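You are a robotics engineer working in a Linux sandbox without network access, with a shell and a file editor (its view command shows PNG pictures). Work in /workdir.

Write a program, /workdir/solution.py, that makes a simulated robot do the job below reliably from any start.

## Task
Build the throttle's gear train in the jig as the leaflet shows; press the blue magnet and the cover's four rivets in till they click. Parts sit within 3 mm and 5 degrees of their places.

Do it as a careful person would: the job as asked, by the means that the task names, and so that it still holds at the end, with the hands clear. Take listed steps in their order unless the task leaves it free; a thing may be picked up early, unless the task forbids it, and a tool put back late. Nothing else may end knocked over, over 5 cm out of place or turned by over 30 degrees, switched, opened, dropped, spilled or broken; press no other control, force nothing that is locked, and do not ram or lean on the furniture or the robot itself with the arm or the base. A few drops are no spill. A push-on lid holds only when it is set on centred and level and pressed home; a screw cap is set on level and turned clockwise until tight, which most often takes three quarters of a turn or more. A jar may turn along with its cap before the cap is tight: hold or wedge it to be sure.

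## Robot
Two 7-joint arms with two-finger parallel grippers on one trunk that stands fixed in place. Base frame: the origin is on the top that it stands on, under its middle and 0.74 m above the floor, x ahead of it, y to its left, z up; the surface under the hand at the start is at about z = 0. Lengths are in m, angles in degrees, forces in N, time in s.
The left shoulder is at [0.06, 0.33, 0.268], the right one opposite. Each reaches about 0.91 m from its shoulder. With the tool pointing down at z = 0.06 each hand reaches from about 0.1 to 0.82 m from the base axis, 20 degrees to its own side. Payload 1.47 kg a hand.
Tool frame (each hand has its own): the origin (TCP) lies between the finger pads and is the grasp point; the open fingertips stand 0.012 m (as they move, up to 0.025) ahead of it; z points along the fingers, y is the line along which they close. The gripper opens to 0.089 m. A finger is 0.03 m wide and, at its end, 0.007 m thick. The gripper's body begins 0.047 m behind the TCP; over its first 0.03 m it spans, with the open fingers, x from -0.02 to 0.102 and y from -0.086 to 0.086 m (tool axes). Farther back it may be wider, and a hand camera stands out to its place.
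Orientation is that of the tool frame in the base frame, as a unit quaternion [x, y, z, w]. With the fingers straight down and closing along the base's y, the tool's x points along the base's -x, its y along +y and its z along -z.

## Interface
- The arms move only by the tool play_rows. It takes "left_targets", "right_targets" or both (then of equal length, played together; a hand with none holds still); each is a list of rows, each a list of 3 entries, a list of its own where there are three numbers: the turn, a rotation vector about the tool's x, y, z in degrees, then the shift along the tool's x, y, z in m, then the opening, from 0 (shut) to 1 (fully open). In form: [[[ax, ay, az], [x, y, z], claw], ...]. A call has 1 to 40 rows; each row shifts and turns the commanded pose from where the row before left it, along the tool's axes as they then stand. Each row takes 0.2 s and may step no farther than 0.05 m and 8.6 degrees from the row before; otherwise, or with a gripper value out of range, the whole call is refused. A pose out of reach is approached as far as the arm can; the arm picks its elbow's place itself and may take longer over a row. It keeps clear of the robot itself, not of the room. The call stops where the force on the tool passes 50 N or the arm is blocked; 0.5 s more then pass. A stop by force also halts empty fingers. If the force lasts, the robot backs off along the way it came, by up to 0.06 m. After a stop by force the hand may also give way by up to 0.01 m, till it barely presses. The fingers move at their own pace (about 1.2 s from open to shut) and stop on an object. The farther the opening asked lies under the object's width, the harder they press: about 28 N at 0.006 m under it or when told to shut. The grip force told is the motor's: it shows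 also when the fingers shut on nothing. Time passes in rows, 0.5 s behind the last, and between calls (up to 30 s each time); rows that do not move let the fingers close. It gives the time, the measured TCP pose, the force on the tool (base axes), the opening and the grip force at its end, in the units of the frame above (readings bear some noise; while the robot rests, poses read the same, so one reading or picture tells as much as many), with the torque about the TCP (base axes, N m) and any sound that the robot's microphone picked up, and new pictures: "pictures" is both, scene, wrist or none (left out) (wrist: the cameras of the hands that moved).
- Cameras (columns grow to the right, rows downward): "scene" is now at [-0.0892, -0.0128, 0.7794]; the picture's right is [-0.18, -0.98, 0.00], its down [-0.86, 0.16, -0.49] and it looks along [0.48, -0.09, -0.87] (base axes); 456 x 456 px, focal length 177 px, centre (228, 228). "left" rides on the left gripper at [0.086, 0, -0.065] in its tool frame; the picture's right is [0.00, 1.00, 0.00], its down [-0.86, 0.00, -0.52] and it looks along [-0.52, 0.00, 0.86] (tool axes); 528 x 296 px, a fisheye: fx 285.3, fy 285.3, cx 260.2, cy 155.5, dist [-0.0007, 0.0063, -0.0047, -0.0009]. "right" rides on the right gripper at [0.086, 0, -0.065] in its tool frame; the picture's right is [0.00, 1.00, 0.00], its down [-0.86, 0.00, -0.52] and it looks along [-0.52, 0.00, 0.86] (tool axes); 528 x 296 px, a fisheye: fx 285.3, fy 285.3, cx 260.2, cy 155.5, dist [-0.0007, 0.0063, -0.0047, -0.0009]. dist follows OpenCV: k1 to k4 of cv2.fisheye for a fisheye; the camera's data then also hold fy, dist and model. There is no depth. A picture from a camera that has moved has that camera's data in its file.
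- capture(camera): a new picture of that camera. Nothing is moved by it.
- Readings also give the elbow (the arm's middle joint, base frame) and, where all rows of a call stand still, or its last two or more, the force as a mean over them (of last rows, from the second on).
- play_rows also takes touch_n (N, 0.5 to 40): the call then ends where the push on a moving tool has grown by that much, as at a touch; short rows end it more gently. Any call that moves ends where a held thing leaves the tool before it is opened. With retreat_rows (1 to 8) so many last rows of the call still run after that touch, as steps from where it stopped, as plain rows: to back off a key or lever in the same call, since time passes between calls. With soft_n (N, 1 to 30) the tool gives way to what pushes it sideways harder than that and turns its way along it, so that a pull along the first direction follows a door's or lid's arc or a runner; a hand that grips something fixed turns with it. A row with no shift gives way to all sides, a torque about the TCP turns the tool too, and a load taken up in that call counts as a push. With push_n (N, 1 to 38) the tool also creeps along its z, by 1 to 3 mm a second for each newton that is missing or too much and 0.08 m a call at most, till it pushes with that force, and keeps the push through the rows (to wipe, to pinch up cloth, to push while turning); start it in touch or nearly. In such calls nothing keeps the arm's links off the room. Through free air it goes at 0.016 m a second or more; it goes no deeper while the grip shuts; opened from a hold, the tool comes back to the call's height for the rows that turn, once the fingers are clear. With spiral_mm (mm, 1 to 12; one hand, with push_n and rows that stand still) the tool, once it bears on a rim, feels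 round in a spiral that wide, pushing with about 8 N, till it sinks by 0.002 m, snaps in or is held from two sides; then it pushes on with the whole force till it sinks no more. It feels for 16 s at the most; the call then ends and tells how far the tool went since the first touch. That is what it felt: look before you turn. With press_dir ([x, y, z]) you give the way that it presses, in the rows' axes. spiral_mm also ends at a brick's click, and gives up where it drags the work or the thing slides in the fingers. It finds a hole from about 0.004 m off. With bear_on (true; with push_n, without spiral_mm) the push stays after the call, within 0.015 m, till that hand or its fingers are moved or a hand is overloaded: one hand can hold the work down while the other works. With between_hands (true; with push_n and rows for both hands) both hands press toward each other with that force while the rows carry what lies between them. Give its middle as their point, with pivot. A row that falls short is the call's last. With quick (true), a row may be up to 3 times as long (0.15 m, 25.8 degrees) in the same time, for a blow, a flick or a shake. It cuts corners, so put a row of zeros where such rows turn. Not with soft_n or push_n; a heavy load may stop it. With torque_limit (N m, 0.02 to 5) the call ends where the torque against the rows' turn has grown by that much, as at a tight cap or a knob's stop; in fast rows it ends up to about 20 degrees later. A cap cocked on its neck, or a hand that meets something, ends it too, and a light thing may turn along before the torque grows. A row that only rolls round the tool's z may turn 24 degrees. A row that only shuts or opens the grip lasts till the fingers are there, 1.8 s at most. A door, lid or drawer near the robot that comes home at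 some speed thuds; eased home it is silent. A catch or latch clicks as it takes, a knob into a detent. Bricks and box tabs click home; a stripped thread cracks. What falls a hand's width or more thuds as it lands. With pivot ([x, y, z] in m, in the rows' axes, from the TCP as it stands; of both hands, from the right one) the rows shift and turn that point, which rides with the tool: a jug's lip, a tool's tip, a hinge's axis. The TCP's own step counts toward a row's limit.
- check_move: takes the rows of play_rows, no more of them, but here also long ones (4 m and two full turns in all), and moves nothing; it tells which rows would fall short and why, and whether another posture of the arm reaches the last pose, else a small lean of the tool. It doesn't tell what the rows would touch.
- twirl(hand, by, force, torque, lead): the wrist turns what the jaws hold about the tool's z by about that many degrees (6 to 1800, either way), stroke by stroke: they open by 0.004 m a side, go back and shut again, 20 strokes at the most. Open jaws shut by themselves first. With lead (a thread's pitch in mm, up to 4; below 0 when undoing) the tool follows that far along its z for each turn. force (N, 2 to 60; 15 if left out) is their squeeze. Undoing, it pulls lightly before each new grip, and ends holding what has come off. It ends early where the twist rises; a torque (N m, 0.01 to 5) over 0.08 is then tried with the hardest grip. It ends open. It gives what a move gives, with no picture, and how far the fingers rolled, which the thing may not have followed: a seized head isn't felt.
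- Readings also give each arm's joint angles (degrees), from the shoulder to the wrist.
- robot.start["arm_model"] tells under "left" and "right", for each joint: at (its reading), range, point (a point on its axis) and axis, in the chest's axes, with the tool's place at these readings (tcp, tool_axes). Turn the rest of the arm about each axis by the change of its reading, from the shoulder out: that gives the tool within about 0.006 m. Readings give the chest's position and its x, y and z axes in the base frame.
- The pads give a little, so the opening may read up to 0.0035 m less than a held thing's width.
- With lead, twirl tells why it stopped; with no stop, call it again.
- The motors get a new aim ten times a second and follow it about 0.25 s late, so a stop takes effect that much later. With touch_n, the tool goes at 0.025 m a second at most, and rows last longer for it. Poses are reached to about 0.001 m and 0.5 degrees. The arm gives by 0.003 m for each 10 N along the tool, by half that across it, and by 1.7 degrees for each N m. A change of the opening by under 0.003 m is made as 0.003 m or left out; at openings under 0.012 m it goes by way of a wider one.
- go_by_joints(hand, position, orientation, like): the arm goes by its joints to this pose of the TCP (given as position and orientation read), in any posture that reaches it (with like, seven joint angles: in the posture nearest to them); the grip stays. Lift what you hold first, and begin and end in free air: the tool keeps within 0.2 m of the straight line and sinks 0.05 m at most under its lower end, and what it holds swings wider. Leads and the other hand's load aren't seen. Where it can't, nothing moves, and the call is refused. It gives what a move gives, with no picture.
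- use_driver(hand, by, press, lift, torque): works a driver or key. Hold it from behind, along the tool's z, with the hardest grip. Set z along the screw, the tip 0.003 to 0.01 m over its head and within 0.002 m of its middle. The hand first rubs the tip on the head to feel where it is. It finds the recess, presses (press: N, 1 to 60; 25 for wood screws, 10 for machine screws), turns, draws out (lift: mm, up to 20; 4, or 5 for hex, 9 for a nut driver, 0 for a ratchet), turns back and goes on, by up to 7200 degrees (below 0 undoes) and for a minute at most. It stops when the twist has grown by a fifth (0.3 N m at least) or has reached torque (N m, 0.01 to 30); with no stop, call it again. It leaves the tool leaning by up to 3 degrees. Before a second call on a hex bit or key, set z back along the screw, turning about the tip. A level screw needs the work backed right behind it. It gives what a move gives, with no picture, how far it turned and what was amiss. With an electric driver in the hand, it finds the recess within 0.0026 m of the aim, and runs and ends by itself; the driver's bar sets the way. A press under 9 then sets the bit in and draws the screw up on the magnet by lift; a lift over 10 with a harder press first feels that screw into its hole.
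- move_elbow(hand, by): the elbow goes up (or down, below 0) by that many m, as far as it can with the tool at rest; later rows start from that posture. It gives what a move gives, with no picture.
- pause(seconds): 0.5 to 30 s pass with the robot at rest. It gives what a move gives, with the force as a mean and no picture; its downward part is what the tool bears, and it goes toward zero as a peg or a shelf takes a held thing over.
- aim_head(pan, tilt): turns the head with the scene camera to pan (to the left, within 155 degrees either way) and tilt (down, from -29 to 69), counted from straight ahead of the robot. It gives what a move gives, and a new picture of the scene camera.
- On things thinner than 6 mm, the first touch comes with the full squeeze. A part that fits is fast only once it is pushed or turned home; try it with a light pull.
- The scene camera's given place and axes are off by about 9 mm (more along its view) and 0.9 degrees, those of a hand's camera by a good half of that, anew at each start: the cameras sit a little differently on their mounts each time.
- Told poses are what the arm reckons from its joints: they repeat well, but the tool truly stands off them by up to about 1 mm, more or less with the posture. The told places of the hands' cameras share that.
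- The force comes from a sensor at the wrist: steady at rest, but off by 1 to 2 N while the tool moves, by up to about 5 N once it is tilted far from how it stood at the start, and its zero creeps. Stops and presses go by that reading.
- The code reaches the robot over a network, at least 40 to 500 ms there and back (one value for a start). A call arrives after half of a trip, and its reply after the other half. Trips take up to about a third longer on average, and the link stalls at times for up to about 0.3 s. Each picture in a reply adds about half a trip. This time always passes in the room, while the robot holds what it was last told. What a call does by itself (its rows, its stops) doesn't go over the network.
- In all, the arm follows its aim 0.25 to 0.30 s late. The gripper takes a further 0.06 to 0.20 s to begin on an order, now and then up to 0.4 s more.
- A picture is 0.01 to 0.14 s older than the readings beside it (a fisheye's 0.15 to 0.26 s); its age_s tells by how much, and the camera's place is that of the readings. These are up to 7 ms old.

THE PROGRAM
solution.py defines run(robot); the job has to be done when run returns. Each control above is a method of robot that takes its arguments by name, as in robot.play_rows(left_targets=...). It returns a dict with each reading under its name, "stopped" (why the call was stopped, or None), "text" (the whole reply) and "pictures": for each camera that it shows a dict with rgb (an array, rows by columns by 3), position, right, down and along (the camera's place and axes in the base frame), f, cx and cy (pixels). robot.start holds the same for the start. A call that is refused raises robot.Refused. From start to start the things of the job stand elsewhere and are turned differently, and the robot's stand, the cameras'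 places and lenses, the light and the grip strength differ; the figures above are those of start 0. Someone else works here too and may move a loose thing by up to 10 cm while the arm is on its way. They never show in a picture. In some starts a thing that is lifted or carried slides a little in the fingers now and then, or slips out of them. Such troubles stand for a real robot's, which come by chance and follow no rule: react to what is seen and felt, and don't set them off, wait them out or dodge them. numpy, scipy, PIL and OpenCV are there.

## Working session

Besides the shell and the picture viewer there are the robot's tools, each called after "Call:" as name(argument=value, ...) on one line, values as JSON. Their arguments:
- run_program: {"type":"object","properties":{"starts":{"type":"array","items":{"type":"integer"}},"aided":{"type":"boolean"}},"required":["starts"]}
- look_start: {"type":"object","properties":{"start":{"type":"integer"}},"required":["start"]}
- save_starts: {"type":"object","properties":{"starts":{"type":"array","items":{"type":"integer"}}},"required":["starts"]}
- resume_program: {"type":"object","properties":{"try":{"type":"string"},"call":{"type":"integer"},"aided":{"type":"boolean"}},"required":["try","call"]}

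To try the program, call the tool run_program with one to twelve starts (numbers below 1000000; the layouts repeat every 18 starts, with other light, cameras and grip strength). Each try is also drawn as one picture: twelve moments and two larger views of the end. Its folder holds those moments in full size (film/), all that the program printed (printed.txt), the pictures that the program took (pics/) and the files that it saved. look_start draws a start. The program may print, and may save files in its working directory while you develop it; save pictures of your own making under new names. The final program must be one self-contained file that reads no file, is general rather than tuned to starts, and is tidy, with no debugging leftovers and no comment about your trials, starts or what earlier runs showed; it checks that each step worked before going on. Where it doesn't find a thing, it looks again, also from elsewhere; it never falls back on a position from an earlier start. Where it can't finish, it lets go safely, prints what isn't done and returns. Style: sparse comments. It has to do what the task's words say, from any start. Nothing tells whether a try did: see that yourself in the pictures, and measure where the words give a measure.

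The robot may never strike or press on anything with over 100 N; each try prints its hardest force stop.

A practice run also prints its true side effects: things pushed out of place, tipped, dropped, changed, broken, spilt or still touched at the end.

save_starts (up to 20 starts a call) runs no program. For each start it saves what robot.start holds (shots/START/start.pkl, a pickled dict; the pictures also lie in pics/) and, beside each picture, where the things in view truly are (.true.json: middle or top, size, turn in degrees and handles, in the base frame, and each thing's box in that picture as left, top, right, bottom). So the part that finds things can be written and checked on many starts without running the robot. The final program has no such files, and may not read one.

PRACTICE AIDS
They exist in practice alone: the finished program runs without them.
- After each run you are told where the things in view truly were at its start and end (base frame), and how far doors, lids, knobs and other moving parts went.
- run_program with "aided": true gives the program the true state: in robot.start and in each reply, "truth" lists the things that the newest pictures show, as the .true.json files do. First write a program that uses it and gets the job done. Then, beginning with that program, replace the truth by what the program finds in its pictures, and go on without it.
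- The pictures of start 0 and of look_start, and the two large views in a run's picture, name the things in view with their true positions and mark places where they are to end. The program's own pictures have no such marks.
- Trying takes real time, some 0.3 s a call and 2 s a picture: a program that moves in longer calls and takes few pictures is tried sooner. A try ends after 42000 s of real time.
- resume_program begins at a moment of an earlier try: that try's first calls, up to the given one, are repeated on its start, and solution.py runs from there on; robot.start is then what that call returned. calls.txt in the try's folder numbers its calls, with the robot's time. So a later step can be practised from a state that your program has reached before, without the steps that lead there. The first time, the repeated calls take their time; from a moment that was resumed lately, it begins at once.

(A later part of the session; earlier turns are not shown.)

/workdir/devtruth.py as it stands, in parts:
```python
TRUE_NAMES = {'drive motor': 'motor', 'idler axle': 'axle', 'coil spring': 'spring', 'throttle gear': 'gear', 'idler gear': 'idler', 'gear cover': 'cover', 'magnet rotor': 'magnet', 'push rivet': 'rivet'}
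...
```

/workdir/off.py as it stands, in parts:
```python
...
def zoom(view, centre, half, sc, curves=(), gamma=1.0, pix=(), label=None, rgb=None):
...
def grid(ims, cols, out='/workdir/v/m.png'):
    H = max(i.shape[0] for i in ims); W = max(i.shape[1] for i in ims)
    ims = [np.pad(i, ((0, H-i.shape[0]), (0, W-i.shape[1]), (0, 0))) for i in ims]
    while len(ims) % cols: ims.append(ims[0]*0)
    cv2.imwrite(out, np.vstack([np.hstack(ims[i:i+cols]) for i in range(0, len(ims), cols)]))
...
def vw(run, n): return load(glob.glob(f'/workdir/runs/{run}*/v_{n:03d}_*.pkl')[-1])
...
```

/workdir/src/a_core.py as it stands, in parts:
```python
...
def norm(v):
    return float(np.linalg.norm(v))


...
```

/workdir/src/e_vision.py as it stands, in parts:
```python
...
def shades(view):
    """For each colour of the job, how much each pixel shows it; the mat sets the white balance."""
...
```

```bash
cd /workdir && cat src/h_handling.py src/i_job.py
```

```text
# ---------------------------------------------------------------- taking and putting

def see_racked(axle, view, near, reach):
    """Finds the dark gap between the axle and its holder; a hole that is dark all through is empty."""
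    out = ring((0, 0, 0), 1, 32)[1]
    front = out[out @ unit((view.eye - near) * [1, 1, 0]) > -0.2]
    spots = plane_grid(flat(*near[:2], z=HOLDER_TOP * MM), reach, reach, 0.25 * MM).reshape(-1, 1, 3)
    inner, gap, outer = (view.sample(view.light, spots + front * r * MM).mean(1) for r in (1.2, 3.4, 5.2))
    score = 0.3 * inner + 0.7 * outer - gap
    k = score.argmax()
    note('racked', round(score[k], 2), round(inner[k] - outer[k], 2), versus(CELL[0], axle, flat(*spots[k, 0, :2], z=AXLE_STAND[2])))
    if score[k] > 0.12 and inner[k] > outer[k] - 0.9:
        axle.pose, axle.racked = flat(*spots[k, 0, :2], z=AXLE_STAND[2]), True
    elif axle.racked:
        axle.lose(near)


def inspect(cell, part):
    """Measures a loose part from close by and from two sides."""
    for _ in range(3):
        if part.name == 'axle' and (part.racked or part.missing):
            stand = cell.jig @ AXLE_STAND
            see_racked(part, cell.look_at(stand + UP * 0.014, 0.17, (31, 22, 40), without=[part]), stand, 0.011)
        find_lost(cell, part)
        if part.racked:
            return
        spot, away = part.pose @ part.middle, 0.17 if part.profile else 0.22
        views = [cell.look_at(spot, away, (0, 20, 35), without=[part])]
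        views.append(cell.look_at(spot, away, (40, 25, 52, 10), avoid=[views[0].eye], without=[part]))
        solids, floor = cell.solids([part]), part.lowest(part.pose)
        score, pose = locate(part, views, spot, solids, floor=floor * (distance(cell.supports(), spot[None])[0] < 0.03 and floor > 8 * MM))
        sightings = [Sighting(view, part, pose, solids) for view in views]
        score = min([score] + [likeness([s], pose) for s in sightings if s.share > 0.4])
        note('inspect', part.name, round(score, 2), versus(cell, part, pose))
        if score > 0.55:
            part.pose = levelled(pose) if part.profile else pose
            review(cell, views[-1])
            if not any(other.missing and not other.sought for other in cell.parts) and not part.missing:
                return
        else:
            part.lose(spot)
            part.decoys += (spot,)
    raise Trouble(f'the {part.name} could not be measured')


def holds(arm):
    return arm.held is not None and abs(arm.width - arm.held.width) < 2.8 * MM


def check_hold(arm):
    if arm.held and not holds(arm):
        raise Trouble(f'the {arm.held.name} is not between the fingers')


def see_held(cell, arm, view):
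    """Measures how far the part has slid between the pads, along a way that was down and that the camera can see."""
    part, grasp = arm.held, arm.held.grasp
    sight = unit(grasp @ part.middle - CAMERA.p)
    way = min(unit(np.array([part.down, view.tool.R.T @ -UP]) * [1, 0, 1]), key=lambda way: abs(way @ sight))
    sightings = [Sighting(view, part, view.tool @ grasp, cell.solids(), 0.016)]

    def vary(slide):
        return view.tool @ grasp.moved(way * slide * MM)

    start = max((0, 3, 6, 10), key=lambda slide: likeness(sightings, vary(slide)) - 0.003 * slide)
    pose = fit(sightings, lambda x: vary(start + x[0]), [3])
    new, score = view.tool.inv() @ pose, likeness(sightings, pose)
    note('held', view.name, part.name, round(score, 2), round(sightings[0].share, 2), np.round((new.p - grasp.p) / MM, 1), round(abs(way @ sight), 2), 'TRUE', slid(cell, arm))
    if sightings[0].share > 0.3 and score > 0.7 and abs(way @ sight) < 0.85 and norm(new.p - grasp.p) > 1.8 * MM:
        part.grasp = new


def steep(view, point):
    """Tells whether the camera looks down enough to judge how far along the bench the point is."""
    return angle(view.eye - point, UP) < 57


def see_loose(cell, part, view):
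    """Checks that the part still lies where it was measured, and measures it anew from the hand's posture."""
    sighting, rough = Sighting(view, part, part.pose, cell.solids([part]), 0.012), part.pose
    middle = rough @ part.middle
    pose = fit([sighting], lambda x: nudged(part, rough, *x), [1.5, 1.5, 1])
    score, shift = likeness([sighting], pose), pose @ part.middle - middle
    note('hover', part.name, round(score, 2), round(sighting.share, 2), np.round(shift / MM, 2), versus(cell, part, pose), steep(view, middle))
    if sighting.share < 0.3:
        return
    if score < 0.5:
        part.lose(middle)
        raise Trouble(f'the {part.name} is no longer where it was')
    if not steep(view, middle):
        ahead = unit((middle - view.eye) * [1, 1, 0])
        pose = rough.moved(shift - ahead * (shift @ ahead) * (abs(shift @ ahead) < 0.012))
    if score > 0.75 or norm(pose.p - rough.p) > 6 * MM:
        part.pose = pose
    if norm(part.pose @ part.middle - middle) > 6 * MM:
        raise Trouble(f'the {part.name} has moved')


def lift(cell, arm, straight=False):
    """Lifts the hand and what it holds, aslant where something is in the way above."""
    start, sides = arm.aim, np.zeros((1, 3))
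    if not straight:
        sides = np.vstack([sides, ring(sides[0], 0.045, 12)[0]])
        q, strain = arm.chain.solve([start.moved(side + UP * HOVER) for side in sides], [arm.joints] * len(sides), 16)
        scores = 0.02 * (np.isfinite(strain) & (cell.arm_room(arm, q) > 0)) + 2 * MM * ~sides.any(1)
        for k, side in enumerate(sides):
            room = cell.tool_room(arm, [start.moved(shift) for shift in np.linspace(UP * 0.01, side + UP * HOVER, 6)[1:]])
            scores[k] += 2 * min(room.min(), 4 * MM) + min(room[-1], 8 * MM)
        sides = sides[np.argsort(-scores)[:3]]
    for side in sides:
        if side.any():
            note('aslant', np.round(side / MM))
            arm.line(start.moved(UP * 0.01), 0.005, touch_n=10)
        if not arm.line(start.moved(side + UP * HOVER), 0.005, touch_n=10)['stopped']:
            return
        check_hold(arm)
        arm.line(start.moved(UP * 0.003), 0.005, touch_n=6)
    raise Trouble('the hand is caught under something')


def take(cell, part, plan):
    arm, grip, pick = plan.pick.arm, plan.grip, plan.pick
    part.failures += ((arm.hand, grip.name),)
    if abs(arm.width - pick.opening) > 2 * MM:
        arm.grip(pick.opening)
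    cell.travel(arm, pick.posture)
    if part.racked:
        see_racked(part, cell.look(arm), part.pose.p, 0.005)
        if part.missing:
            raise Trouble('the axle is no longer in its holder')
    else:
        see_loose(cell, part, cell.look(arm))
    source = part.pose @ flat(0, 0, plan.spin)
    tool = source @ grip.tool
    arm.settle(tool.moved(pick.way * 0.035), MM)
    if arm.line(tool, 0.004, touch_n=6)['stopped']:
        raise Trouble('the fingers met something')
    arm.settle(tool, 0.9 * MM if grip.width > 0.01 else 0.4 * MM, 2)
    arm.grip(max(0.0, grip.width - 8 * MM))
    grasp = arm.pose.inv() @ source
    part.grasp = Pose(grasp.p * [1, 0, 1] + grip.tool.inv().p * [0, 1, 0], grip.tool.R.T)
    arm.held, part.pose, part.width, part.down = part, None, grip.width, tool.R.T @ -UP
    check_hold(arm)
    see_gripped(cell, arm)
    lift(cell, arm, part.racked)
    part.racked = False
    check_hold(arm)
    part.failures = part.failures[:-1]


def see_gripped(cell, arm):
    """Measures where along the pads the part lies; one that is far off is left where it is."""
    part, view = arm.held, cell.look(arm)
    believed = view.tool @ part.grasp
    along = unit(np.cross(view.tool.R[:, 1], UP))
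    sightings = [Sighting(view, part, believed, cell.solids(), 0.018)]
    start = max(range(-15, 16, 3), key=lambda x: likeness(sightings, believed.moved(along * x * MM)) - 0.003 * abs(x))
    pose = fit(sightings, lambda x: believed.moved(along * (start + x[0]) * MM), [30])
    off, score = (pose.p - believed.p) @ along, likeness(sightings, pose)
    note('gripped', view.name, part.name, round(score, 2), round(sightings[0].share, 2), np.round(view.tool.R.T @ along * off / MM, 1), 'TRUE', slid(cell, arm))
    if part.name != 'axle' and score > 0.7 and abs(off) > 2.5 * MM and steep(view, believed @ part.middle):
        part.grasp = view.tool.inv() @ pose
        if abs(off) > 5 * MM:
            let_go(arm, wider(part.width, 4), HOVER)
            raise Trouble(f'the {part.name} was not gripped as meant')


def see_jig(cell, arm, view):
    """The jig's pose as this picture has it, which cancels the arm's own error in this posture."""
    fitted = [part for part in cell.parts if part.fitted]
    screens = [solid for part in fitted for solid in part.prisms()]
    screens += placed(view.tool, [(frame, size + mm(2, 2, 2, 0)) for frame, size in finger_prisms(view.width)])
    if arm.held:
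        screens += placed(view.tool @ arm.held.grasp, arm.held.shape)
    holes = JIG_HOLES[:6 - min(len(fitted), 2)]

    def vary(x):
        return arm.jig @ flat(x[0] * MM, x[1] * MM, x[3], x[2] * MM)

    def residuals(x):
        return np.r_[((view.project(vary(x) @ points) - uv) * normal).sum(1) * 0.6, x / [2, 2, 0.7, 0.4]]

    x = np.zeros(4)
    for reach in (5, 2):
        points, uv, normal = hole_edges(view, vary(x), holes, reach, lambda p: ~hidden(screens, view.eye, p))
        if len(points) < 20:
            return arm.jig
        x = least_squares(residuals, x, loss='soft_l1', f_scale=0.3).x
    note('jig', len(points), np.round(x, 2), round(float(np.median(np.abs(residuals(x)))) / 0.6, 2))
    return vary(x)


def seats(cell, part, jig):
    """The poses in which the part may be let go in the jig, and the height of the way down to them."""
    spots, entry, release, _ = SEATS[part.name]
    taken = [other.seat for other in cell.parts if other.name == part.name and other.fitted]
    return ([(jig @ Pose(mm(*spot, release)) @ flat(0, 0, spin), 0) for spot in spots if spot not in taken
             for spin in (SPINS if part.profile else [0])], (entry - release + 14) * MM)


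def carry(cell, arm, targets, rise):
    """Brings the held part over the best of the targets; gives that target and the opening for letting go."""
    part = arm.held
    found = put_stations(cell, part, part.grasp.inv(), part.width, targets, rise, [arm], least=-1.5 * MM)
    if not found:
        raise Trouble(f'the {part.name} cannot be put down in this grip')
    cell.travel(arm, found[0].posture)
    check_hold(arm)
    return targets[found[0].index][0], found[0].opening


def let_go(arm, opening, rise):
    part = arm.held
    part.pose, part.grasp, arm.held = arm.pose @ part.grasp, None, None
    arm.grip(opening)
    arm.line(arm.aim.moved(UP * rise), 0.01)


def insert(cell, arm):
    """Lowers the held part into its place in the jig, feeling for the way in where it bears on a rim."""
    part = arm.held
    spots, entry, release, home = SEATS[part.name]
    seat, opening = carry(cell, arm, *seats(cell, part, arm.jig))
    seat = arm.jig.inv() @ seat

    def tool_at(height):
        return jig @ seat.moved(mm(0, 0, height - release)) @ part.grasp.inv()

    def foot():
        return (jig.inv() @ (arm.pose @ part.grasp.p))[2] / MM

    for _ in range(2):
        view = cell.look(arm)
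        jig = see_jig(cell, arm, view) if part.name != 'rivet' else arm.jig
        see_held(cell, arm, view)
        arm.settle(tool_at(entry + 12))
        if part.name != 'axle' and not arm.line(tool_at(entry + 4), 0.004, touch_n=4)['stopped']:
            arm.settle(tool_at(entry + 4))
        clicks = cell.clicks
        arm.line(tool_at(release if release > home + 1 else home - 6), 0.0015, touch_n=4)
        note('down', part.name, np.round((jig.inv() @ (arm.pose @ part.grasp.p) - seat.p) / MM, 1))
        for _ in range(2):
            check_hold(arm)
            before = foot()
            if before > release + 2:
                arm.play([arm.row()] * 3, push_n=8, spiral_mm=5, press_dir=(arm.pose.R.T @ -UP).tolist())
                arm.aim = arm.pose
                note('spiral', part.name, np.round((jig.inv() @ (arm.pose @ part.grasp.p) - seat.p) / MM, 1))
            if entry - 5 > before > foot() - 1 > before - 2:
                break
        cell.look(arm); note('in', 'TRUE', slid(cell, arm))
        check_hold(arm)
        if foot() < max(release + 2.5, entry - 5):
            break
        arm.line(arm.aim.moved(UP * (entry + 14 - foot()) * MM), 0.005)
    else:
        raise Trouble(f'the {part.name} did not go in')
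    let_go(arm, opening, HOVER)
    part.seat = min(spots, key=lambda spot: norm(mm(*spot) - seat.p[:2]))
    part.hand, part.clicked = arm.hand, cell.clicks > clicks
    part.pose, part.fitted = jig @ seat.moved(mm(0, 0, home - release)), True
    see_seated(cell, part, cell.look(arm))


def see_seated(cell, part, view):
    """Checks in the picture that the part stands in its place, if it shows against the jig."""
    sighting = Sighting(view, part, part.pose, cell.solids([part]), 0.014)
    score = max(likeness([sighting], part.pose.moved(UP * high * MM)) for high in range(-2, 15, 2))
    note('seated', part.name, round(score, 2), round(sighting.share, 2), truth_in_jig(cell, part.name))
    if sighting.share > 0.5 and score < 0.45:
        part.lose(part.pose @ part.middle)
        raise Trouble(f'the {part.name} is not to be seen in its place')


def lay(cell, arm, targets):
    """Puts the held part down on the bench."""
    part = arm.held
    target, opening = carry(cell, arm, targets, HOVER)
    see_held(cell, arm, cell.look(arm))
    tool = target @ part.grasp.inv()
    arm.settle(tool.moved(UP * 0.015), MM)
    arm.line(tool.moved(-UP * 0.002), 0.002, touch_n=4)
    let_go(arm, opening, HOVER)


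def plan_roll(cell, part):
    """How to roll a lying part away from what it lies against: (station, the hand's stroke, the part's shift)."""
    z0, z1, radius, _ = max(part.profile, key=lambda section: (section[2], section[1] - section[0]))
    centre, across = part.pose @ mm(0, 0, (z0 + z1) / 2), unit(np.cross(UP, part.pose.axis))
    around = cell.solids([part]) + cell.bases()
    side = max(across, -across, key=lambda way: distance(around, centre + way * mm(5, 10, 20, 30)[:, None]).sum())
    level, corners = np.cross(UP, side), oblong(0, 0, tip_reach(0) / MM, 15, 6.5)
    options = []
    for skew, slope, lean, yaw in product((-25, 0, 25), (-20, -10, 0, 15), range(-45, 46, 15), range(0, 360, 90)):
        tilt = turn(level, slope)
        edge, normal = tilt @ turn(UP, skew) @ side, tilt @ UP
        R = tilt @ turn(UP, skew) @ turn(side, lean) @ tool_axes(heading(side) + yaw)
        tips, half = corners @ R.T, 5 if yaw % 180 else 13
        middle = tips[tips @ normal < (tips @ normal).min() + 1e-5].mean(0)
        for behind in (-8, -3, 2):
            roll = min(behind + half, 8 if skew else 14) * MM
            touch = centre + normal * radius * MM + level * roll * (edge @ level) / 2
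            if roll > 3 * MM:
                cost = (lean / 50) ** 2 + (slope / 20) ** 2 + abs(skew) / 50 + (0.014 - roll) * 300
                options.append((cost, Pose(touch - edge * behind * MM - middle, R), roll * (side + tilt @ side), roll * side))
    room = cell.hand_room([tool.moved(stroke) for _, tool, stroke, _ in options], 0.0, [part])
    options = [option for option, gap in zip(options, room) if gap > 2 * MM]
    found = stations(cell, part, [option[1] for option in options], [option[0] for option in options],
                     0.0, [0.0], HOVER, cell.arms.values(), aslant=True)
    return found and (found[0], *options[found[0].index][2:])


def roll_clear(cell, part):
    """Rolls a lying part into the open under the shut fingertips."""
    found = part.profile and abs(part.pose.axis[2]) < 0.45 and plan_roll(cell, part)
    if not found:
        return False
    station, stroke, shift = found
    arm, tool = station.arm, station.tool
    note('roll', part.name, arm.hand, np.round(stroke / MM), np.round(tool.axis, 2))
    arm.grip(0)
    cell.travel(arm, station.posture)
    arm.settle(tool.moved(station.way * 0.012), MM)
    if arm.line(tool.moved(-station.way * 0.003), 0.0015, touch_n=3)['stopped']:
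        arm.line(arm.aim.moved(stroke), 0.002, push_n=4, press_dir=(arm.pose.R.T @ -UP).tolist())
        part.pose = part.pose.moved(shift)
    arm.aim = arm.pose
    arm.line(arm.aim.moved(UP * 0.005), 0.0004)
    lift(cell, arm)
    return True


def press(cell, part):
    """Feels that the part is down in its place; a snap fit is pushed on, harder step by step till it clicks."""
    width, level = mm(*FACES.get(part.name, (0, part.height)))
    top = part.pose @ np.r_[part.middle[:2], level] + cell.jig.R @ mm(np.sign(part.seat[0]), 0, 0)
    tools = [Pose(top + UP * (tip_reach(width) + MM), tool_axes(heading(cell.jig.R[:, 0]) + yaw)) for yaw in SPINS]
    found = stations(cell, part, tools, np.zeros(len(tools)), width, [width], 0.04, cell.arms.values(), least=2.5 * MM)
    if not found:
        raise Trouble(f'the {part.name} cannot be reached to press it')
    station = min(found, key=lambda station: station.cost + 2 * (station.arm.hand != part.hand))
    arm, tool = station.arm, station.tool

    def high():
        return (arm.pose.p - tool.p)[2] + MM

    arm.grip(width)
    cell.travel(arm, station.posture)
    if not arm.line(tool.moved(UP * 0.018), 0.005, touch_n=4)['stopped']:
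        arm.settle(tool.moved(UP * 0.018), MM)
    rest, clicks = arm.force, cell.clicks
    arm.line(tool.moved(-UP * 0.006), 0.0015, touch_n=4)
    note('press touch', part.name, np.round((arm.pose.p - tool.p) / MM + UP, 1))
    there = -3 * MM < high() < 12 * MM
    for _ in range(20 if there and (part.name in SNAPS or high() > 1.5 * MM) else 0):
        push = arm.force - rest
        if cell.clicks > clicks or push[2] > (44 if part.name in SNAPS and not part.clicked else 10) or norm(arm.force) > 46:
            break
        if arm.line(arm.aim.moved(MM * (push * [0.3, 0.3, 0] - 2.5 * UP)))['stopped']:
            break
    proud = high()
    note('press end', np.round((arm.pose.p - tool.p) / MM + UP, 1), arm.force - rest, cell.clicks - clicks)
    arm.line(tool.moved(UP * 0.04), 0.01)
    cell.look(arm); note('pressed', truth_in_jig(cell, part.name))
    part.clicked |= cell.clicks > clicks
    if proud < -3 * MM:
        part.lose(top)
        raise Trouble(f'the {part.name} is not in its place')
    if proud > 2.5 * MM and not part.clicked:
        part.pose, part.fitted = part.pose.moved(UP * proud), False
        raise Trouble(f'the {part.name} stands too high')
    if part.name in SNAPS and not part.clicked:
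        raise Trouble(f'the {part.name} did not click')
# ---------------------------------------------------------------- the job

ORDER = ['motor', 'axle', 'spring', 'gear', 'magnet', 'idler', 'cover'] + 4 * ['rivet']


def spun(part, pose):
    return [(pose @ flat(0, 0, spin), 0) for spin in (SPINS if part.profile else [0])]


def lying_over(cell, part):
    """The loose parts that would be swept along if this one were lifted."""
    sweep = np.vstack([part.pose @ (f * part.outline()) + UP * z for f in (1, 0.7) for z in (0.004, 0.01, 0.02)])
    return [other for other in cell.parts if other is not part and not other.fitted and other.pose is not None
            and (other.pose @ other.middle)[2] > (part.pose @ part.middle)[2] + 2 * MM
            and distance(other.prisms(), sweep).min() < 0]


def plan_relay(cell, part):
    """A move to a free spot of the bench where the part can be taken as its seat demands: (plan, targets)."""
    for tilt in LAYS[part.name]:
        places = free_places(cell, part, tilt)
        for _ in range(3):
            onward = places and plan_move(cell, part, places, *seats(cell, part, cell.jig), most=5.9)
            if not onward:
                break
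            targets = spun(part, onward.source) + [(pose, 3) for pose, _ in spun(part, onward.source.moved(UP * 0.009))]
            plan = plan_move(cell, part, [(part.pose, 0)], targets, HOVER)
            if plan:
                return plan, targets
            places = [place for place in places if norm((place[0].p - onward.source.p)[:2]) > 0.04]
        targets = [(pose @ flat(0, 0, spin), cost) for pose, cost in free_places(cell, part, tilt) for spin in (0, 180)]
        plan = targets and plan_move(cell, part, [(part.pose, 0)], targets, HOVER)
        if plan:
            return plan, targets


def lay_anew(cell, part):
    found = plan_relay(cell, part)
    if found:
        plan, targets = found
        note('relay', part.name, plan.pick.arm.hand, plan.grip.name, round(plan.cost, 1), len(targets), np.round(targets[0][0].p, 2), round(angle(targets[0][0].axis, UP)))
        take(cell, part, plan)
        lay(cell, plan.pick.arm, targets)
        part.relaid += 1
    return bool(found)


def fetch(cell, part):
    """Takes the part in a grip that suits its seat, or does a step toward that; gives the arm that holds it."""
    inspect(cell, part)
    blockers = lying_over(cell, part)
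    if not blockers:
        plan = plan_move(cell, part, [(part.pose, 0)], *seats(cell, part, cell.jig), most=5.9)
        if (not plan or plan.cost > 8.5 + 3 * part.relaid) and lay_anew(cell, part):
            return None
        if plan:
            note('plan', plan.pick.arm.hand, plan.grip.name, round(plan.cost, 1), np.round(plan.grip.tool.p / MM, 1), round(plan.pick.opening / MM), np.round(plan.pick.way, 1))
            take(cell, part, plan)
            return plan.pick.arm
        if roll_clear(cell, part):
            return None
        blockers = [other for other in cell.parts if other is not part and not other.fitted and not other.missing
                    and distance(other.prisms(), part.pose @ part.outline()).min() < 0.045]
    for other in blockers:
        inspect(cell, other)
        if lay_anew(cell, other):
            return None
    raise Trouble(f'no grip was found for the {part.name}')


def recover(cell):
    """Brings the hands clear after a trouble, and gives up a part that has left the fingers."""
    for arm in cell.arms.values():
        arm.aim = arm.pose
        if arm.held and not holds(arm):
            part, arm.held = arm.held, None
            part.lose(arm.pose @ part.grasp @ part.middle)
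            part.dropped = True
            arm.grip(min(FULL_OPEN, arm.width + 0.012))
        if cell.hand_room([arm.pose], arm.width)[0] < 0.02 or arm.held:
            arm.line(arm.aim.moved(UP * HOVER), 0.01)


def fit_part(cell, name):
    part = cell.part(name)
    for attempt in range(12):
        save_state(cell, name)
        try:
            arm = next((arm for arm in cell.arms.values() if arm.held), None)
            if arm:
                lay(cell, arm, [(pose, cost + 20 * k) for k, tilt in enumerate(LAYS[arm.held.name])
                                for pose, cost in free_places(cell, arm.held, tilt)])
            if not part.fitted:
                arm = fetch(cell, part)
                if arm:
                    insert(cell, arm)
            if part.fitted:
                return press(cell, part)
        except Trouble as trouble:
            print(f'{name}: {trouble}')
            recover(cell)
    raise Trouble(f'the {name} is not in its place')


def run(robot):
    cell = Cell(robot)
    locate_station(cell)
    for arm in cell.arms.values():
        calibrate_hand(cell, arm)
    survey(cell)
    for name in ORDER:
        fit_part(cell, name)
    for arm in cell.arms.values():
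        cell.park(arm)
```

```bash
cd /workdir && cat t29.py && cat devlog.py devtruth.py devstate.py devresume.py sm.py off.py | head -260; ls runs | tail -30
```

```text
# offline test of close fits on saved views: t29.py NAME [run prefixes]
from off import *
import re, os
name=sys.argv[1]; pre=sys.argv[2:] or ['022','023','024','03']
if os.environ.get('PATCH'): exec(open(os.environ['PATCH']).read())
def truth_of(v,c):
    T=[t for t in v.truth or [] if TRUE_NAMES.get(t['name'])==name]
    return min(T,key=lambda t:norm(np.array(t['centre'])-c)) if T else None
for d in sorted(x for p in pre for x in glob.glob(f'runs/{p}*')):
    run=d.split('/')[1]; st=None; last=[]; n=0; out=[]; cell=None
    for l in open(d+'/log.txt'):
        w=l.split()
        if w[0].isdigit(): n=int(w[0]); last=last[-1:]+[n] if 'taken' in l else last
        elif w[:2]==['#','STATE']: st=int(w[2])
        elif w[0]=='#' and len(w)>2 and name in w[2:4] and w[1] in ('inspect','hover','gripped','held'):
            try:
                if w[1]=='inspect':
                    cell=state(run,st); views=[vw(run,k) for k in last]
                    t=truth_of(views[-1],views[-1].told@mm(0,0,170)); t0=truth_of(views[0],np.array(t['centre']))
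                    if norm(np.array(t['centre'])-t0['centre'])>0.003: continue
                    part=min((p for p in cell.parts if p.name==name and not p.fitted),key=lambda p:1 if p.pose is None else norm(p.pose.p-t['centre']))
                    c=np.array(t['centre']); solids=cell.solids([part])
                    score,pose=locate(part,views,c+mm(3,-3,0),solids)
                    ss=[Sighting(v,part,pose,solids) for v in views]
                    mid=part.middle if part.profile else mm(0,25.3,34.5)
                    e=(pose@mid-c)/MM; part.pose=levelled(pose) if part.profile else pose
                    out.append(f"I {min([score]+[likeness([s],pose) for s in ss if s.share>.4]):.2f} {norm(e[:2]):.1f} {angle(pose.axis,UP):.0f}/{t['tilt']}")
                elif cell is not None:
                    v=vw(run,last[-1]); t=truth_of(v,part.pose.p if w[1]=='hover' else v.tool.p); c=np.array(t['centre'])
                    if w[1]=='held': P=v.tool@grasp; P=P.moved(c-P@mid); solids=cell.solids([part])
                    else: P=part.pose.moved(c-part.pose@mid); grasp=v.tool.inv()@P
                    s=Sighting(v,part,P,solids,0.012); along=unit((c-v.eye)*[1,1,0]) if w[1]!='held' else UP
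                    f=fit([s],lambda x:P.moved(along*(x[0]+2)*MM),[10])
                    out.append(f"{w[1][:2]} {likeness([s],f):.2f} {(f.p-P.p)@along/MM:.1f}")
            except Exception as ex: out.append(f'{w[1]}?')
    if out: print(run,' | '.join(out),flush=True)
import pickle, sys, time
_log = open('log.txt', 'w')
_call = Arm.call
_N = [0]; _T0 = time.time()
_print = print
def print(*a):
    _print(*a); _print(f'#', *a, file=_log, flush=True)
def note(*a):
    _print(f'#', *a, file=_log, flush=True)
def _r(v, n=1): return np.round(np.array(v, float), n).tolist()
def _logged(self, control, **kw):
    t0 = time.process_time()
    try: rep = _call(self, control, **kw)
    except Exception as e:
        _print('REFUSED', control, e, kw.get('like'), file=_log, flush=True); raise
    _N[0] += 1
    who = sys._getframe(1); names = []
    while who and len(names) < 4:
        if who.f_code.co_name not in ('play', '_look', '_logged'): names.append(who.f_code.co_name)
        who = who.f_back
    opts = {k: (_r(v, 2) if k == 'press_dir' else v) for k, v in kw.items() if k not in ('hand', 'position', 'orientation', 'camera', 'like') and not k.endswith('targets')}
    rows = kw.get(self.hand + '_targets')
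    extra = [l for l in rep['text'].split('\n') if not l.startswith(('stops so far', 't:', 'left_', 'right_', 'chest', 'head pan', 'pictures', 'left joints', 'right joints'))]
    _print(_N[0], f"t{self.readings['t']} c{t0:.0f} r{time.time()-_T0:.0f}", self.hand[0], '<'.join(names), len(rows) if rows else '', opts or '', 'p', _r(self.pose.p*1e3), 'F', _r(self.force), 'w', round(self.width*1e3, 1), 'g', rep.get(self.hand+'_grip_force'), ('J' + str(np.round(self.joints).astype(int))) if control == 'go_by_joints' else '', ' | '.join(extra).replace('the force on the tool changed by as much as was asked; the commanded pose now lies on the row\'s line, as far along as the tool got', 'TOUCH'), file=_log, flush=True)
    if control == 'go_by_joints' and np.abs(self.joints - kw['like']).max() > 8 and abs(self.joints[1]) > 6: note('OTHER POSTURE', np.round(kw['like']), np.round(self.joints))
    return rep
Arm.call = _logged
_look0 = Arm.look
def _look(self):
    view = _look0(self)
    f = sys._getframe(1)
    while f.f_code.co_name in ('look', 'look_at'): f = f.f_back
    who = f.f_code.co_name
    view.name = f'v_{_N[0]:03d}_{who}'
    pickle.dump(dict(rgb=view.rgb, focal=view.focal, centre=view.centre, dist=view.dist, told=(view.told.p, view.told.R), tool=(view.tool.p, view.tool.R), width=view.width, mount=view.mount.copy(), hand=self.hand, truth=self.readings.get('truth')), open(view.name + '.pkl', 'wb'))
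    return view
Arm.look = _look
_seen = {}
def print(*a):
    key = ' '.join(map(str, a)); _seen[key] = _seen.get(key, 0) + 1
    if _seen[key] <= 2: _print(*a)
    _print(f'#', *a, file=_log, flush=True)
TRUE_NAMES = {'drive motor': 'motor', 'idler axle': 'axle', 'coil spring': 'spring', 'throttle gear': 'gear', 'idler gear': 'idler', 'gear cover': 'cover', 'magnet rotor': 'magnet', 'push rivet': 'rivet'}
def true_pose(t):
    c = np.array(t['centre']); n = TRUE_NAMES.get(t['name'])
    if n is None: return flat(c[0], c[1], t['yaw'] + 90)
    if n == 'cover': return flat(c[0], c[1], t['yaw'] + 90, c[2] - 0.0345) @ flat(0, -0.0253)
    h = PROFILES[n][-1][1] * MM
    return Pose(c, turn(UP, t['yaw']) @ turn([0, 1, 0], t['tilt'])) @ Pose([0, 0, -h / 2])
CELL = [None]
_cinit = Cell.__init__
def _cell_init(self, robot): _cinit(self, robot); CELL[0] = self
Cell.__init__ = _cell_init
_TR = {}
def versus(cell, part, pose):
    c = pose @ (part.middle if part.profile else mm(0, 25.3, 34.5))
    T = [t for t in cell.readings.get('truth') or [] if TRUE_NAMES.get(t['name']) == part.name]
    if not T: return f'at {np.round(c / MM, 1)} tilt {angle(pose.axis, UP):.0f}'
    t = min(T, key=lambda t: norm(np.array(t['centre']) - c))
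    return f"err {np.round((c - t['centre']) / MM, 1)} tilt {angle(pose.axis, UP):.0f}/{t['tilt']} yaw {heading(pose.axis if abs(pose.axis[2]) < 0.99 else pose.R[:, 0]):.0f}/{t['yaw']}"
def truth_in_jig(cell, name):
    return [(np.round(cell.jig.inv() @ np.array(t['centre']) / MM, 1).tolist(), t['tilt'], t['yaw']) for t in cell.readings.get('truth') or [] if TRUE_NAMES.get(t['name']) == name]
def _enc(o):
    if isinstance(o, Pose): return ('Pose', o.p, o.R)
    if isinstance(o, (list, tuple)): return type(o)(_enc(v) for v in o)
    if isinstance(o, dict): return {k: _enc(v) for k, v in o.items()}
    return o
def _dec(o):
    if isinstance(o, tuple) and len(o) == 3 and isinstance(o[0], str) and o[0] == 'Pose': return Pose(o[1], o[2])
    if isinstance(o, (list, tuple)): return type(o)(_dec(v) for v in o)
    if isinstance(o, dict): return {k: _dec(v) for k, v in o.items()}
    return o
_KEYS = ('pose', 'grasp', 'fitted', 'failures', 'racked', 'last_seen', 'dropped', 'clicked', 'hand', 'seat', 'width', 'down', 'sought', 'decoys', 'relaid')
def save_state(cell, label):
    d = dict(jig=cell.jig, fixtures=cell.fixtures, arms={h: dict(mount=a.mount, offset=a.offset, jig=a.jig, aim=a.aim, opening=a.opening, parking=a.parking, held=cell.parts.index(a.held) if a.held else None) for h, a in cell.arms.items()},
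             parts=[(p.name, {k: getattr(p, k) for k in _KEYS if hasattr(p, k)}) for p in cell.parts], n=_N[0])
    pickle.dump(_enc(d), open(f's_{_N[0]:03d}.pkl', 'wb')); note('STATE', _N[0], label)
def load_state(robot, path):
    d = _dec(pickle.load(open(path, 'rb'))); cell = Cell(robot); cell.jig, cell.fixtures = d['jig'], d['fixtures']; _N[0] = d['n']
    for name, attrs in d['parts']:
        p = Cover() if name == 'cover' else Part(name); p.__dict__.update(attrs); cell.parts.append(p)
    for h, a in d['arms'].items():
        cell.arms[h].correct(a.pop('offset', np.zeros(3))); cell.arms[h].__dict__.update(a); cell.arms[h].held = None if a['held'] is None else cell.parts[a['held']]
    return cell
def slid(cell, arm):
    """truth against the believed grasp, in tool axes"""
    part = arm.held; pose = arm.pose @ part.grasp
    c = pose @ (part.middle if part.profile else mm(0, 25.3, 34.5))
    T = [t for t in cell.readings.get('truth') or [] if TRUE_NAMES.get(t['name']) == part.name]
    if not T: return None
    t = min(T, key=lambda t: norm(np.array(t['centre']) - c))
    return f"{np.round(arm.pose.R.T @ (t['centre'] - c) / MM, 1)} tilt {t['tilt']}/{angle(pose.axis, UP):.0f}"
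def run(robot):
    cell = load_state(robot, '/workdir/runs/' + RESUME)
    done = [p.name for p in cell.parts if p.fitted]
    for name in ORDER[len(done):]:
        fit_part(cell, name)
    for arm in cell.arms.values():
        cell.park(arm)
# sm.py run : the notable lines of a run's logs
import sys, glob, re
for d in sorted(glob.glob(f'/workdir/runs/{sys.argv[1]}*'), key=lambda d:int(d.split('start')[1])):
    print('==', d.split('/')[-1]); n=''; last=None; rep=0
    for l in open(d+'/log.txt'):
        l=l.rstrip(); show=False
        if not l.startswith('#'):
            if l.startswith('REFUSED'): continue
            n=l.split()[0]
            if 'thud' in l or 'passed 50' in l or 'blocked' in l: l=l[:60]+' ... '+l[l.find(' g '):][:150]; show=True
        else:
            w=l.split()[1]
            nums=lambda s:[float(x) for x in re.findall(r'-?\d+\.?\d*', s)]
            if w=='racked': show='-v' in sys.argv or 'err' not in l or max(map(abs,nums(l.split('err')[1])[:2]))>2.5
            elif w in ('held','in','gripped'):
                t=l.split('TRUE')[1]; v=nums(t)
                show=len(v)<5 or max(map(abs,v[:3]))>2.2 or abs(v[3]-v[4])>3.5 or (w!='in' and max(map(abs,nums(l.split('[')[1].split(']')[0])))>2.2)
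            elif w in ('inspect','hover'):
                if 'err' in l:
                    v=nums(l.split('err')[1]); show=max(map(abs,v[:3]))>2.5 or abs(v[3]-v[4])>5 or float(l.split()[3])<0.6
                else: show=True
            elif w=='seated' or w=='pressed': show='-v' in sys.argv
            elif w=='press': show='-v' in sys.argv
            elif w in ('STATE','jig','down','spiral','plan'): show='-v' in sys.argv
            else: show=True
        if show:
            if l==last: rep+=1; continue
            if rep: print(f'     (x{rep+1})'); rep=0
            print(n, l[:170]); last=l
    print('   end', n)
# offline helpers: load the program's code and saved views
import pickle, glob, sys, numpy as np, cv2
exec(compile(''.join(open(f).read() + '\n' for f in sorted(glob.glob('/workdir/src/*.py'))), 'prog', 'exec'))
np.set_printoptions(precision=2, suppress=True, linewidth=160)
class Fake:
    class Refused(Exception): pass
    def __init__(s, n): s.start = pickle.load(open(f'/workdir/shots/{n % 18}/start.pkl', 'rb'))
def set_joints(arm, q):
    arm.readings[f'{arm.hand}_joint angles'] = list(q); p = arm.chain.pose(np.array(q, float))
    arm.readings[f'{arm.hand}_position'] = p.p; arm.readings[f'{arm.hand}_orientation'] = Rot.from_matrix(p.R).as_quat(); arm.aim = p
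def load(f, mount=None):
    d = pickle.load(open(f, 'rb'))
    if 'told' in d:
        R = d['told'][1]
        pic = dict(rgb=d['rgb'], f=d['focal'][0], fy=d['focal'][1], cx=d['centre'][0], cy=d['centre'][1], dist=d['dist'], position=d['told'][0], right=R[:, 0], down=R[:, 1], along=R[:, 2])
        v = View(pic, d['mount'] if mount is None else mount, Pose(*d['tool']), d['width']); v.truth = d.get('truth'); v.hand = d['hand']
    else:
        v = View(d, np.zeros(6) if mount is None else mount); v.tool = v.told @ CAMERA.inv(); v.width = FULL_OPEN
    v.name = f.split('/')[-1][:-4]
    return v
def zoom(view, centre, half, sc, curves=(), gamma=1.0, pix=(), label=None, rgb=None):
    u, v = view.project(np.array(centre))
    M = np.array([[-1/sc, 0, u+half], [0, -1/sc, v+half]]); n = int(2*half*sc)
    im = cv2.warpAffine(view.rgb if rgb is None else rgb, M, (n, n), flags=cv2.INTER_CUBIC | cv2.WARP_INVERSE_MAP)
    im = (255*(im/255.)**gamma).astype(np.uint8)[..., ::-1].copy()
    for uvs, col in [(view.project(P), (0, 255, 0)) for P in curves] + [(p, (255, 0, 255)) for p in pix]:
        for a in np.stack([(u+half-uvs[:, 0])*sc, (v+half-uvs[:, 1])*sc], -1): cv2.circle(im, (int(a[0]*16), int(a[1]*16)), 13, col, -1, cv2.LINE_AA, 4)
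    if label: cv2.putText(im, label, (3, 14), 0, 0.45, (0, 255, 255), 1)
    return im
def grid(ims, cols, out='/workdir/v/m.png'):
    H = max(i.shape[0] for i in ims); W = max(i.shape[1] for i in ims)
    ims = [np.pad(i, ((0, H-i.shape[0]), (0, W-i.shape[1]), (0, 0))) for i in ims]
    while len(ims) % cols: ims.append(ims[0]*0)
    cv2.imwrite(out, np.vstack([np.hstack(ims[i:i+cols]) for i in range(0, len(ims), cols)]))
exec(open('/workdir/devtruth.py').read())
def dataset(run, pat='*'):
    cal = pickle.load(open(f'/workdir/runs/{run}/cal.pkl', 'rb'))
    views = []
    for f in sorted(glob.glob(f'/workdir/runs/{run}/v_{pat}.pkl')):
        v = load(f); v.mount = cal['mount'][v.hand]; views.append(v)
    return cal, views
RUNS = [f'011_start{n}' for n in (108, 112, 118, 119, 121, 122)]
def make(n): return Cover() if n == 'cover' else Part(n)
def true_cell(run, cal, truth=None):
    cell = Cell(Fake(int(run.split('start')[1]))); cell.jig = Pose(*cal['jig']['right'])
    cell.fixtures = dict(jig=placed(cell.jig, JIG), racks=placed(cell.jig, HOLDER + RACK), sign=placed(cell.jig, SIGN_FRAME))
    for t in truth or cal['truth']:
        if t['name'] in TRUE_NAMES:
            p = make(TRUE_NAMES[t['name']]); p.pose = true_pose(t); p.c = np.array(t['centre']); p.t = t; cell.parts.append(p)
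        else: cell.fixtures['leaflet'] = placed(true_pose(t), LEAFLET); cell.leaflet = true_pose(t)
    return cell
_N = [0]
exec(open('/workdir/devstate.py').read())
def state(run, n): 
    d = glob.glob(f'/workdir/runs/{run}*')[-1]
    return load_state(Fake(int(d.split('start')[1])), f'{d}/s_{n:03d}.pkl')
def vw(run, n): return load(glob.glob(f'/workdir/runs/{run}*/v_{n:03d}_*.pkl')[-1])
def note(*a): print(*a)
def layout(n):
    """a cell with the true first poses of layout n"""
    if n == 6: d = '/workdir/runs/024_start0'
    ds = [d for d in sorted(glob.glob('/workdir/runs/0*_start*')) if int(d.split('start')[1]) % 18 == n and glob.glob(d + '/s_0[0-7]*.pkl') and glob.glob(d + '/v_*survey.pkl')]
    d = ds[-1]; f = sorted(glob.glob(d + '/s_*.pkl'))[0]
    cell = load_state(Fake(n), f); T = []
    for g in sorted(glob.glob(d + '/v_*.pkl')):
        if int(g.split('/v_')[1][:3]) > int(f[-7:-4]): break
        for t in pickle.load(open(g, 'rb'))['truth'] or []:
            if t['name'] in TRUE_NAMES and not any(u['name'] == t['name'] and norm(np.array(u['centre']) - t['centre']) < 0.008 for u in T): T.append(t)
    for p in cell.parts:
        p.surveyed = p.pose
        ts = [t for t in T if TRUE_NAMES[t['name']] == p.name]
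        if p.name == 'axle' or not ts: continue
        t = min(ts, key=lambda t: norm(np.array(t['centre']) - p.pose @ p.middle)) if p.pose is not None else ts[0]
        T.remove(t); p.pose = true_pose(t); p.t = t
        if 5 < t['tilt'] < 175 and p.surveyed is not None: p.pose = p.surveyed.moved(t['centre'] - p.surveyed @ p.middle)
        if p.name == 'rivet' and abs(t['tilt'] - 90) < 2 or t['tilt'] < 2: p.pose = p.pose.moved(-UP * p.lowest(p.pose) * (abs(p.lowest(p.pose)) < 0.002))
        if p.profile: p.pose = levelled(p.pose)
    for arm in cell.arms.values(): set_joints(arm, cell.parking(arm))
    cell.run = d
    return cell
def plan_view(cell, mark=(), sc=0.55):
    """top view, x up"""
    im = np.full((int(800*sc), int(1300*sc), 3), 255, np.uint8)
    def px(P): return np.stack([(0.65 - P[:, 1]) * 1e3 * sc, (0.7 - P[:, 0]) * 1e3 * sc], -1).astype(np.int32)
    around = np.round(ring((0, 0, 0), 1, 16)[1], 9)
    def draw(prisms, col):
        for frame, size in prisms:
            rim = np.sign(around) * size[:3] + around * size[3]
            cv2.polylines(im, [cv2.convexHull(px(frame @ np.vstack([rim + UP * size[2], rim - UP * size[2]])))], True, col, 1, cv2.LINE_AA)
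    for k, v in cell.fixtures.items():
        if k != 'sign': draw(v, (150, 150, 150))
    draw(MAST + cell.bases(21), (0, 0, 0))
    for p in cell.parts:
        if p.pose is not None: draw(p.prisms(), dict(rivet=(0, 0, 255), gear=(0, 140, 255), magnet=(255, 0, 0), spring=(0, 200, 200), motor=(0, 160, 0)).get(p.name, (90, 60, 90)))
    return im
def why(cell, part):
    for g in grips(part, part.pose):
        tools = [part.pose @ flat(0, 0, s) @ g.tool for s in g.spins]
        rooms = np.array([cell.hand_room([t.moved(UP * r) for t in tools], wider(g.width, 2.5), [part]) for r in (0, 0.012, 0.028, 0.045)]) * 1e3
        out = []
        for j in np.argsort(-rooms.min(0))[:3]:
            if rooms[:, j].min() > -3:
                o = []
                for arm in cell.arms.values():
                    q, c = arm.chain.postures([tools[j]]); ok = np.isfinite(c[0])
                    o.append(f'{arm.hand[0]}:' + (f'{c[0].min():.1f}/{cell.arm_room(arm, q[0][ok]).max() * 1e3:.0f}' if ok.any() else '-'))
                out.append(f'{g.spins[j]} {np.round(rooms[:, j]).astype(int)} ' + ' '.join(o))
        if out: print('  ', g.name, round(g.cost, 1), ' | '.join(out))
def nearest(cell, x, y): return min(cell.parts, key=lambda p: norm((cell.jig.inv() @ (p.pose @ p.middle))[:2] - mm(x, y)))
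022_start5
023_start10
023_start11
023_start12
023_start13
023_start14
023_start15
023_start16
023_start17
023_start18
023_start7
023_start8
023_start9
024_start0
024_start11
024_start14
024_start16
024_start7
024_start8
025_start0
026_start6
027_start7
028_start7
029_start7
030_start36
030_start38
030_start40
030_start43
030_start44
030_start47
```

```bash
cd /workdir && cat > t31.py <<'EOF'
# show idler views: rgb + shade + truth outline
from off import *
name='idler'
ims=[]
for d in sorted(x for p in sys.argv[1:] for x in glob.glob(f'runs/{p}*')):
    run=d.split('/')[1]; last=[]; n=0
    for l in open(d+'/log.txt'):
        w=l.split()
        if w[0].isdigit(): n=int(w[0]); last=last[-1:]+[n] if 'taken' in l else last
        elif w[0]=='#' and len(w)>2 and name in w[2:4] and w[1] in ('inspect','hover','held'):
            for k in (last if w[1]=='inspect' else last[-1:]):
                v=vw(run,k); T=[t for t in v.truth or [] if TRUE_NAMES.get(t['name'])==name]
                if not T: continue
                c=np.array(T[0]['centre']); half=0.03/norm(c-v.eye)*285
                ims.append(zoom(v,c,half,90/half,label=f'{run[4:]} {w[1]}'))
                sh=(np.dstack([shades(v)['ivory']]*3)*255).astype(np.uint8)
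                ims.append(zoom(v,c,half,90/half,rgb=sh))
grid(ims[:48],8)
EOF
python3 t31.py 030
```

```text
(no output)
```

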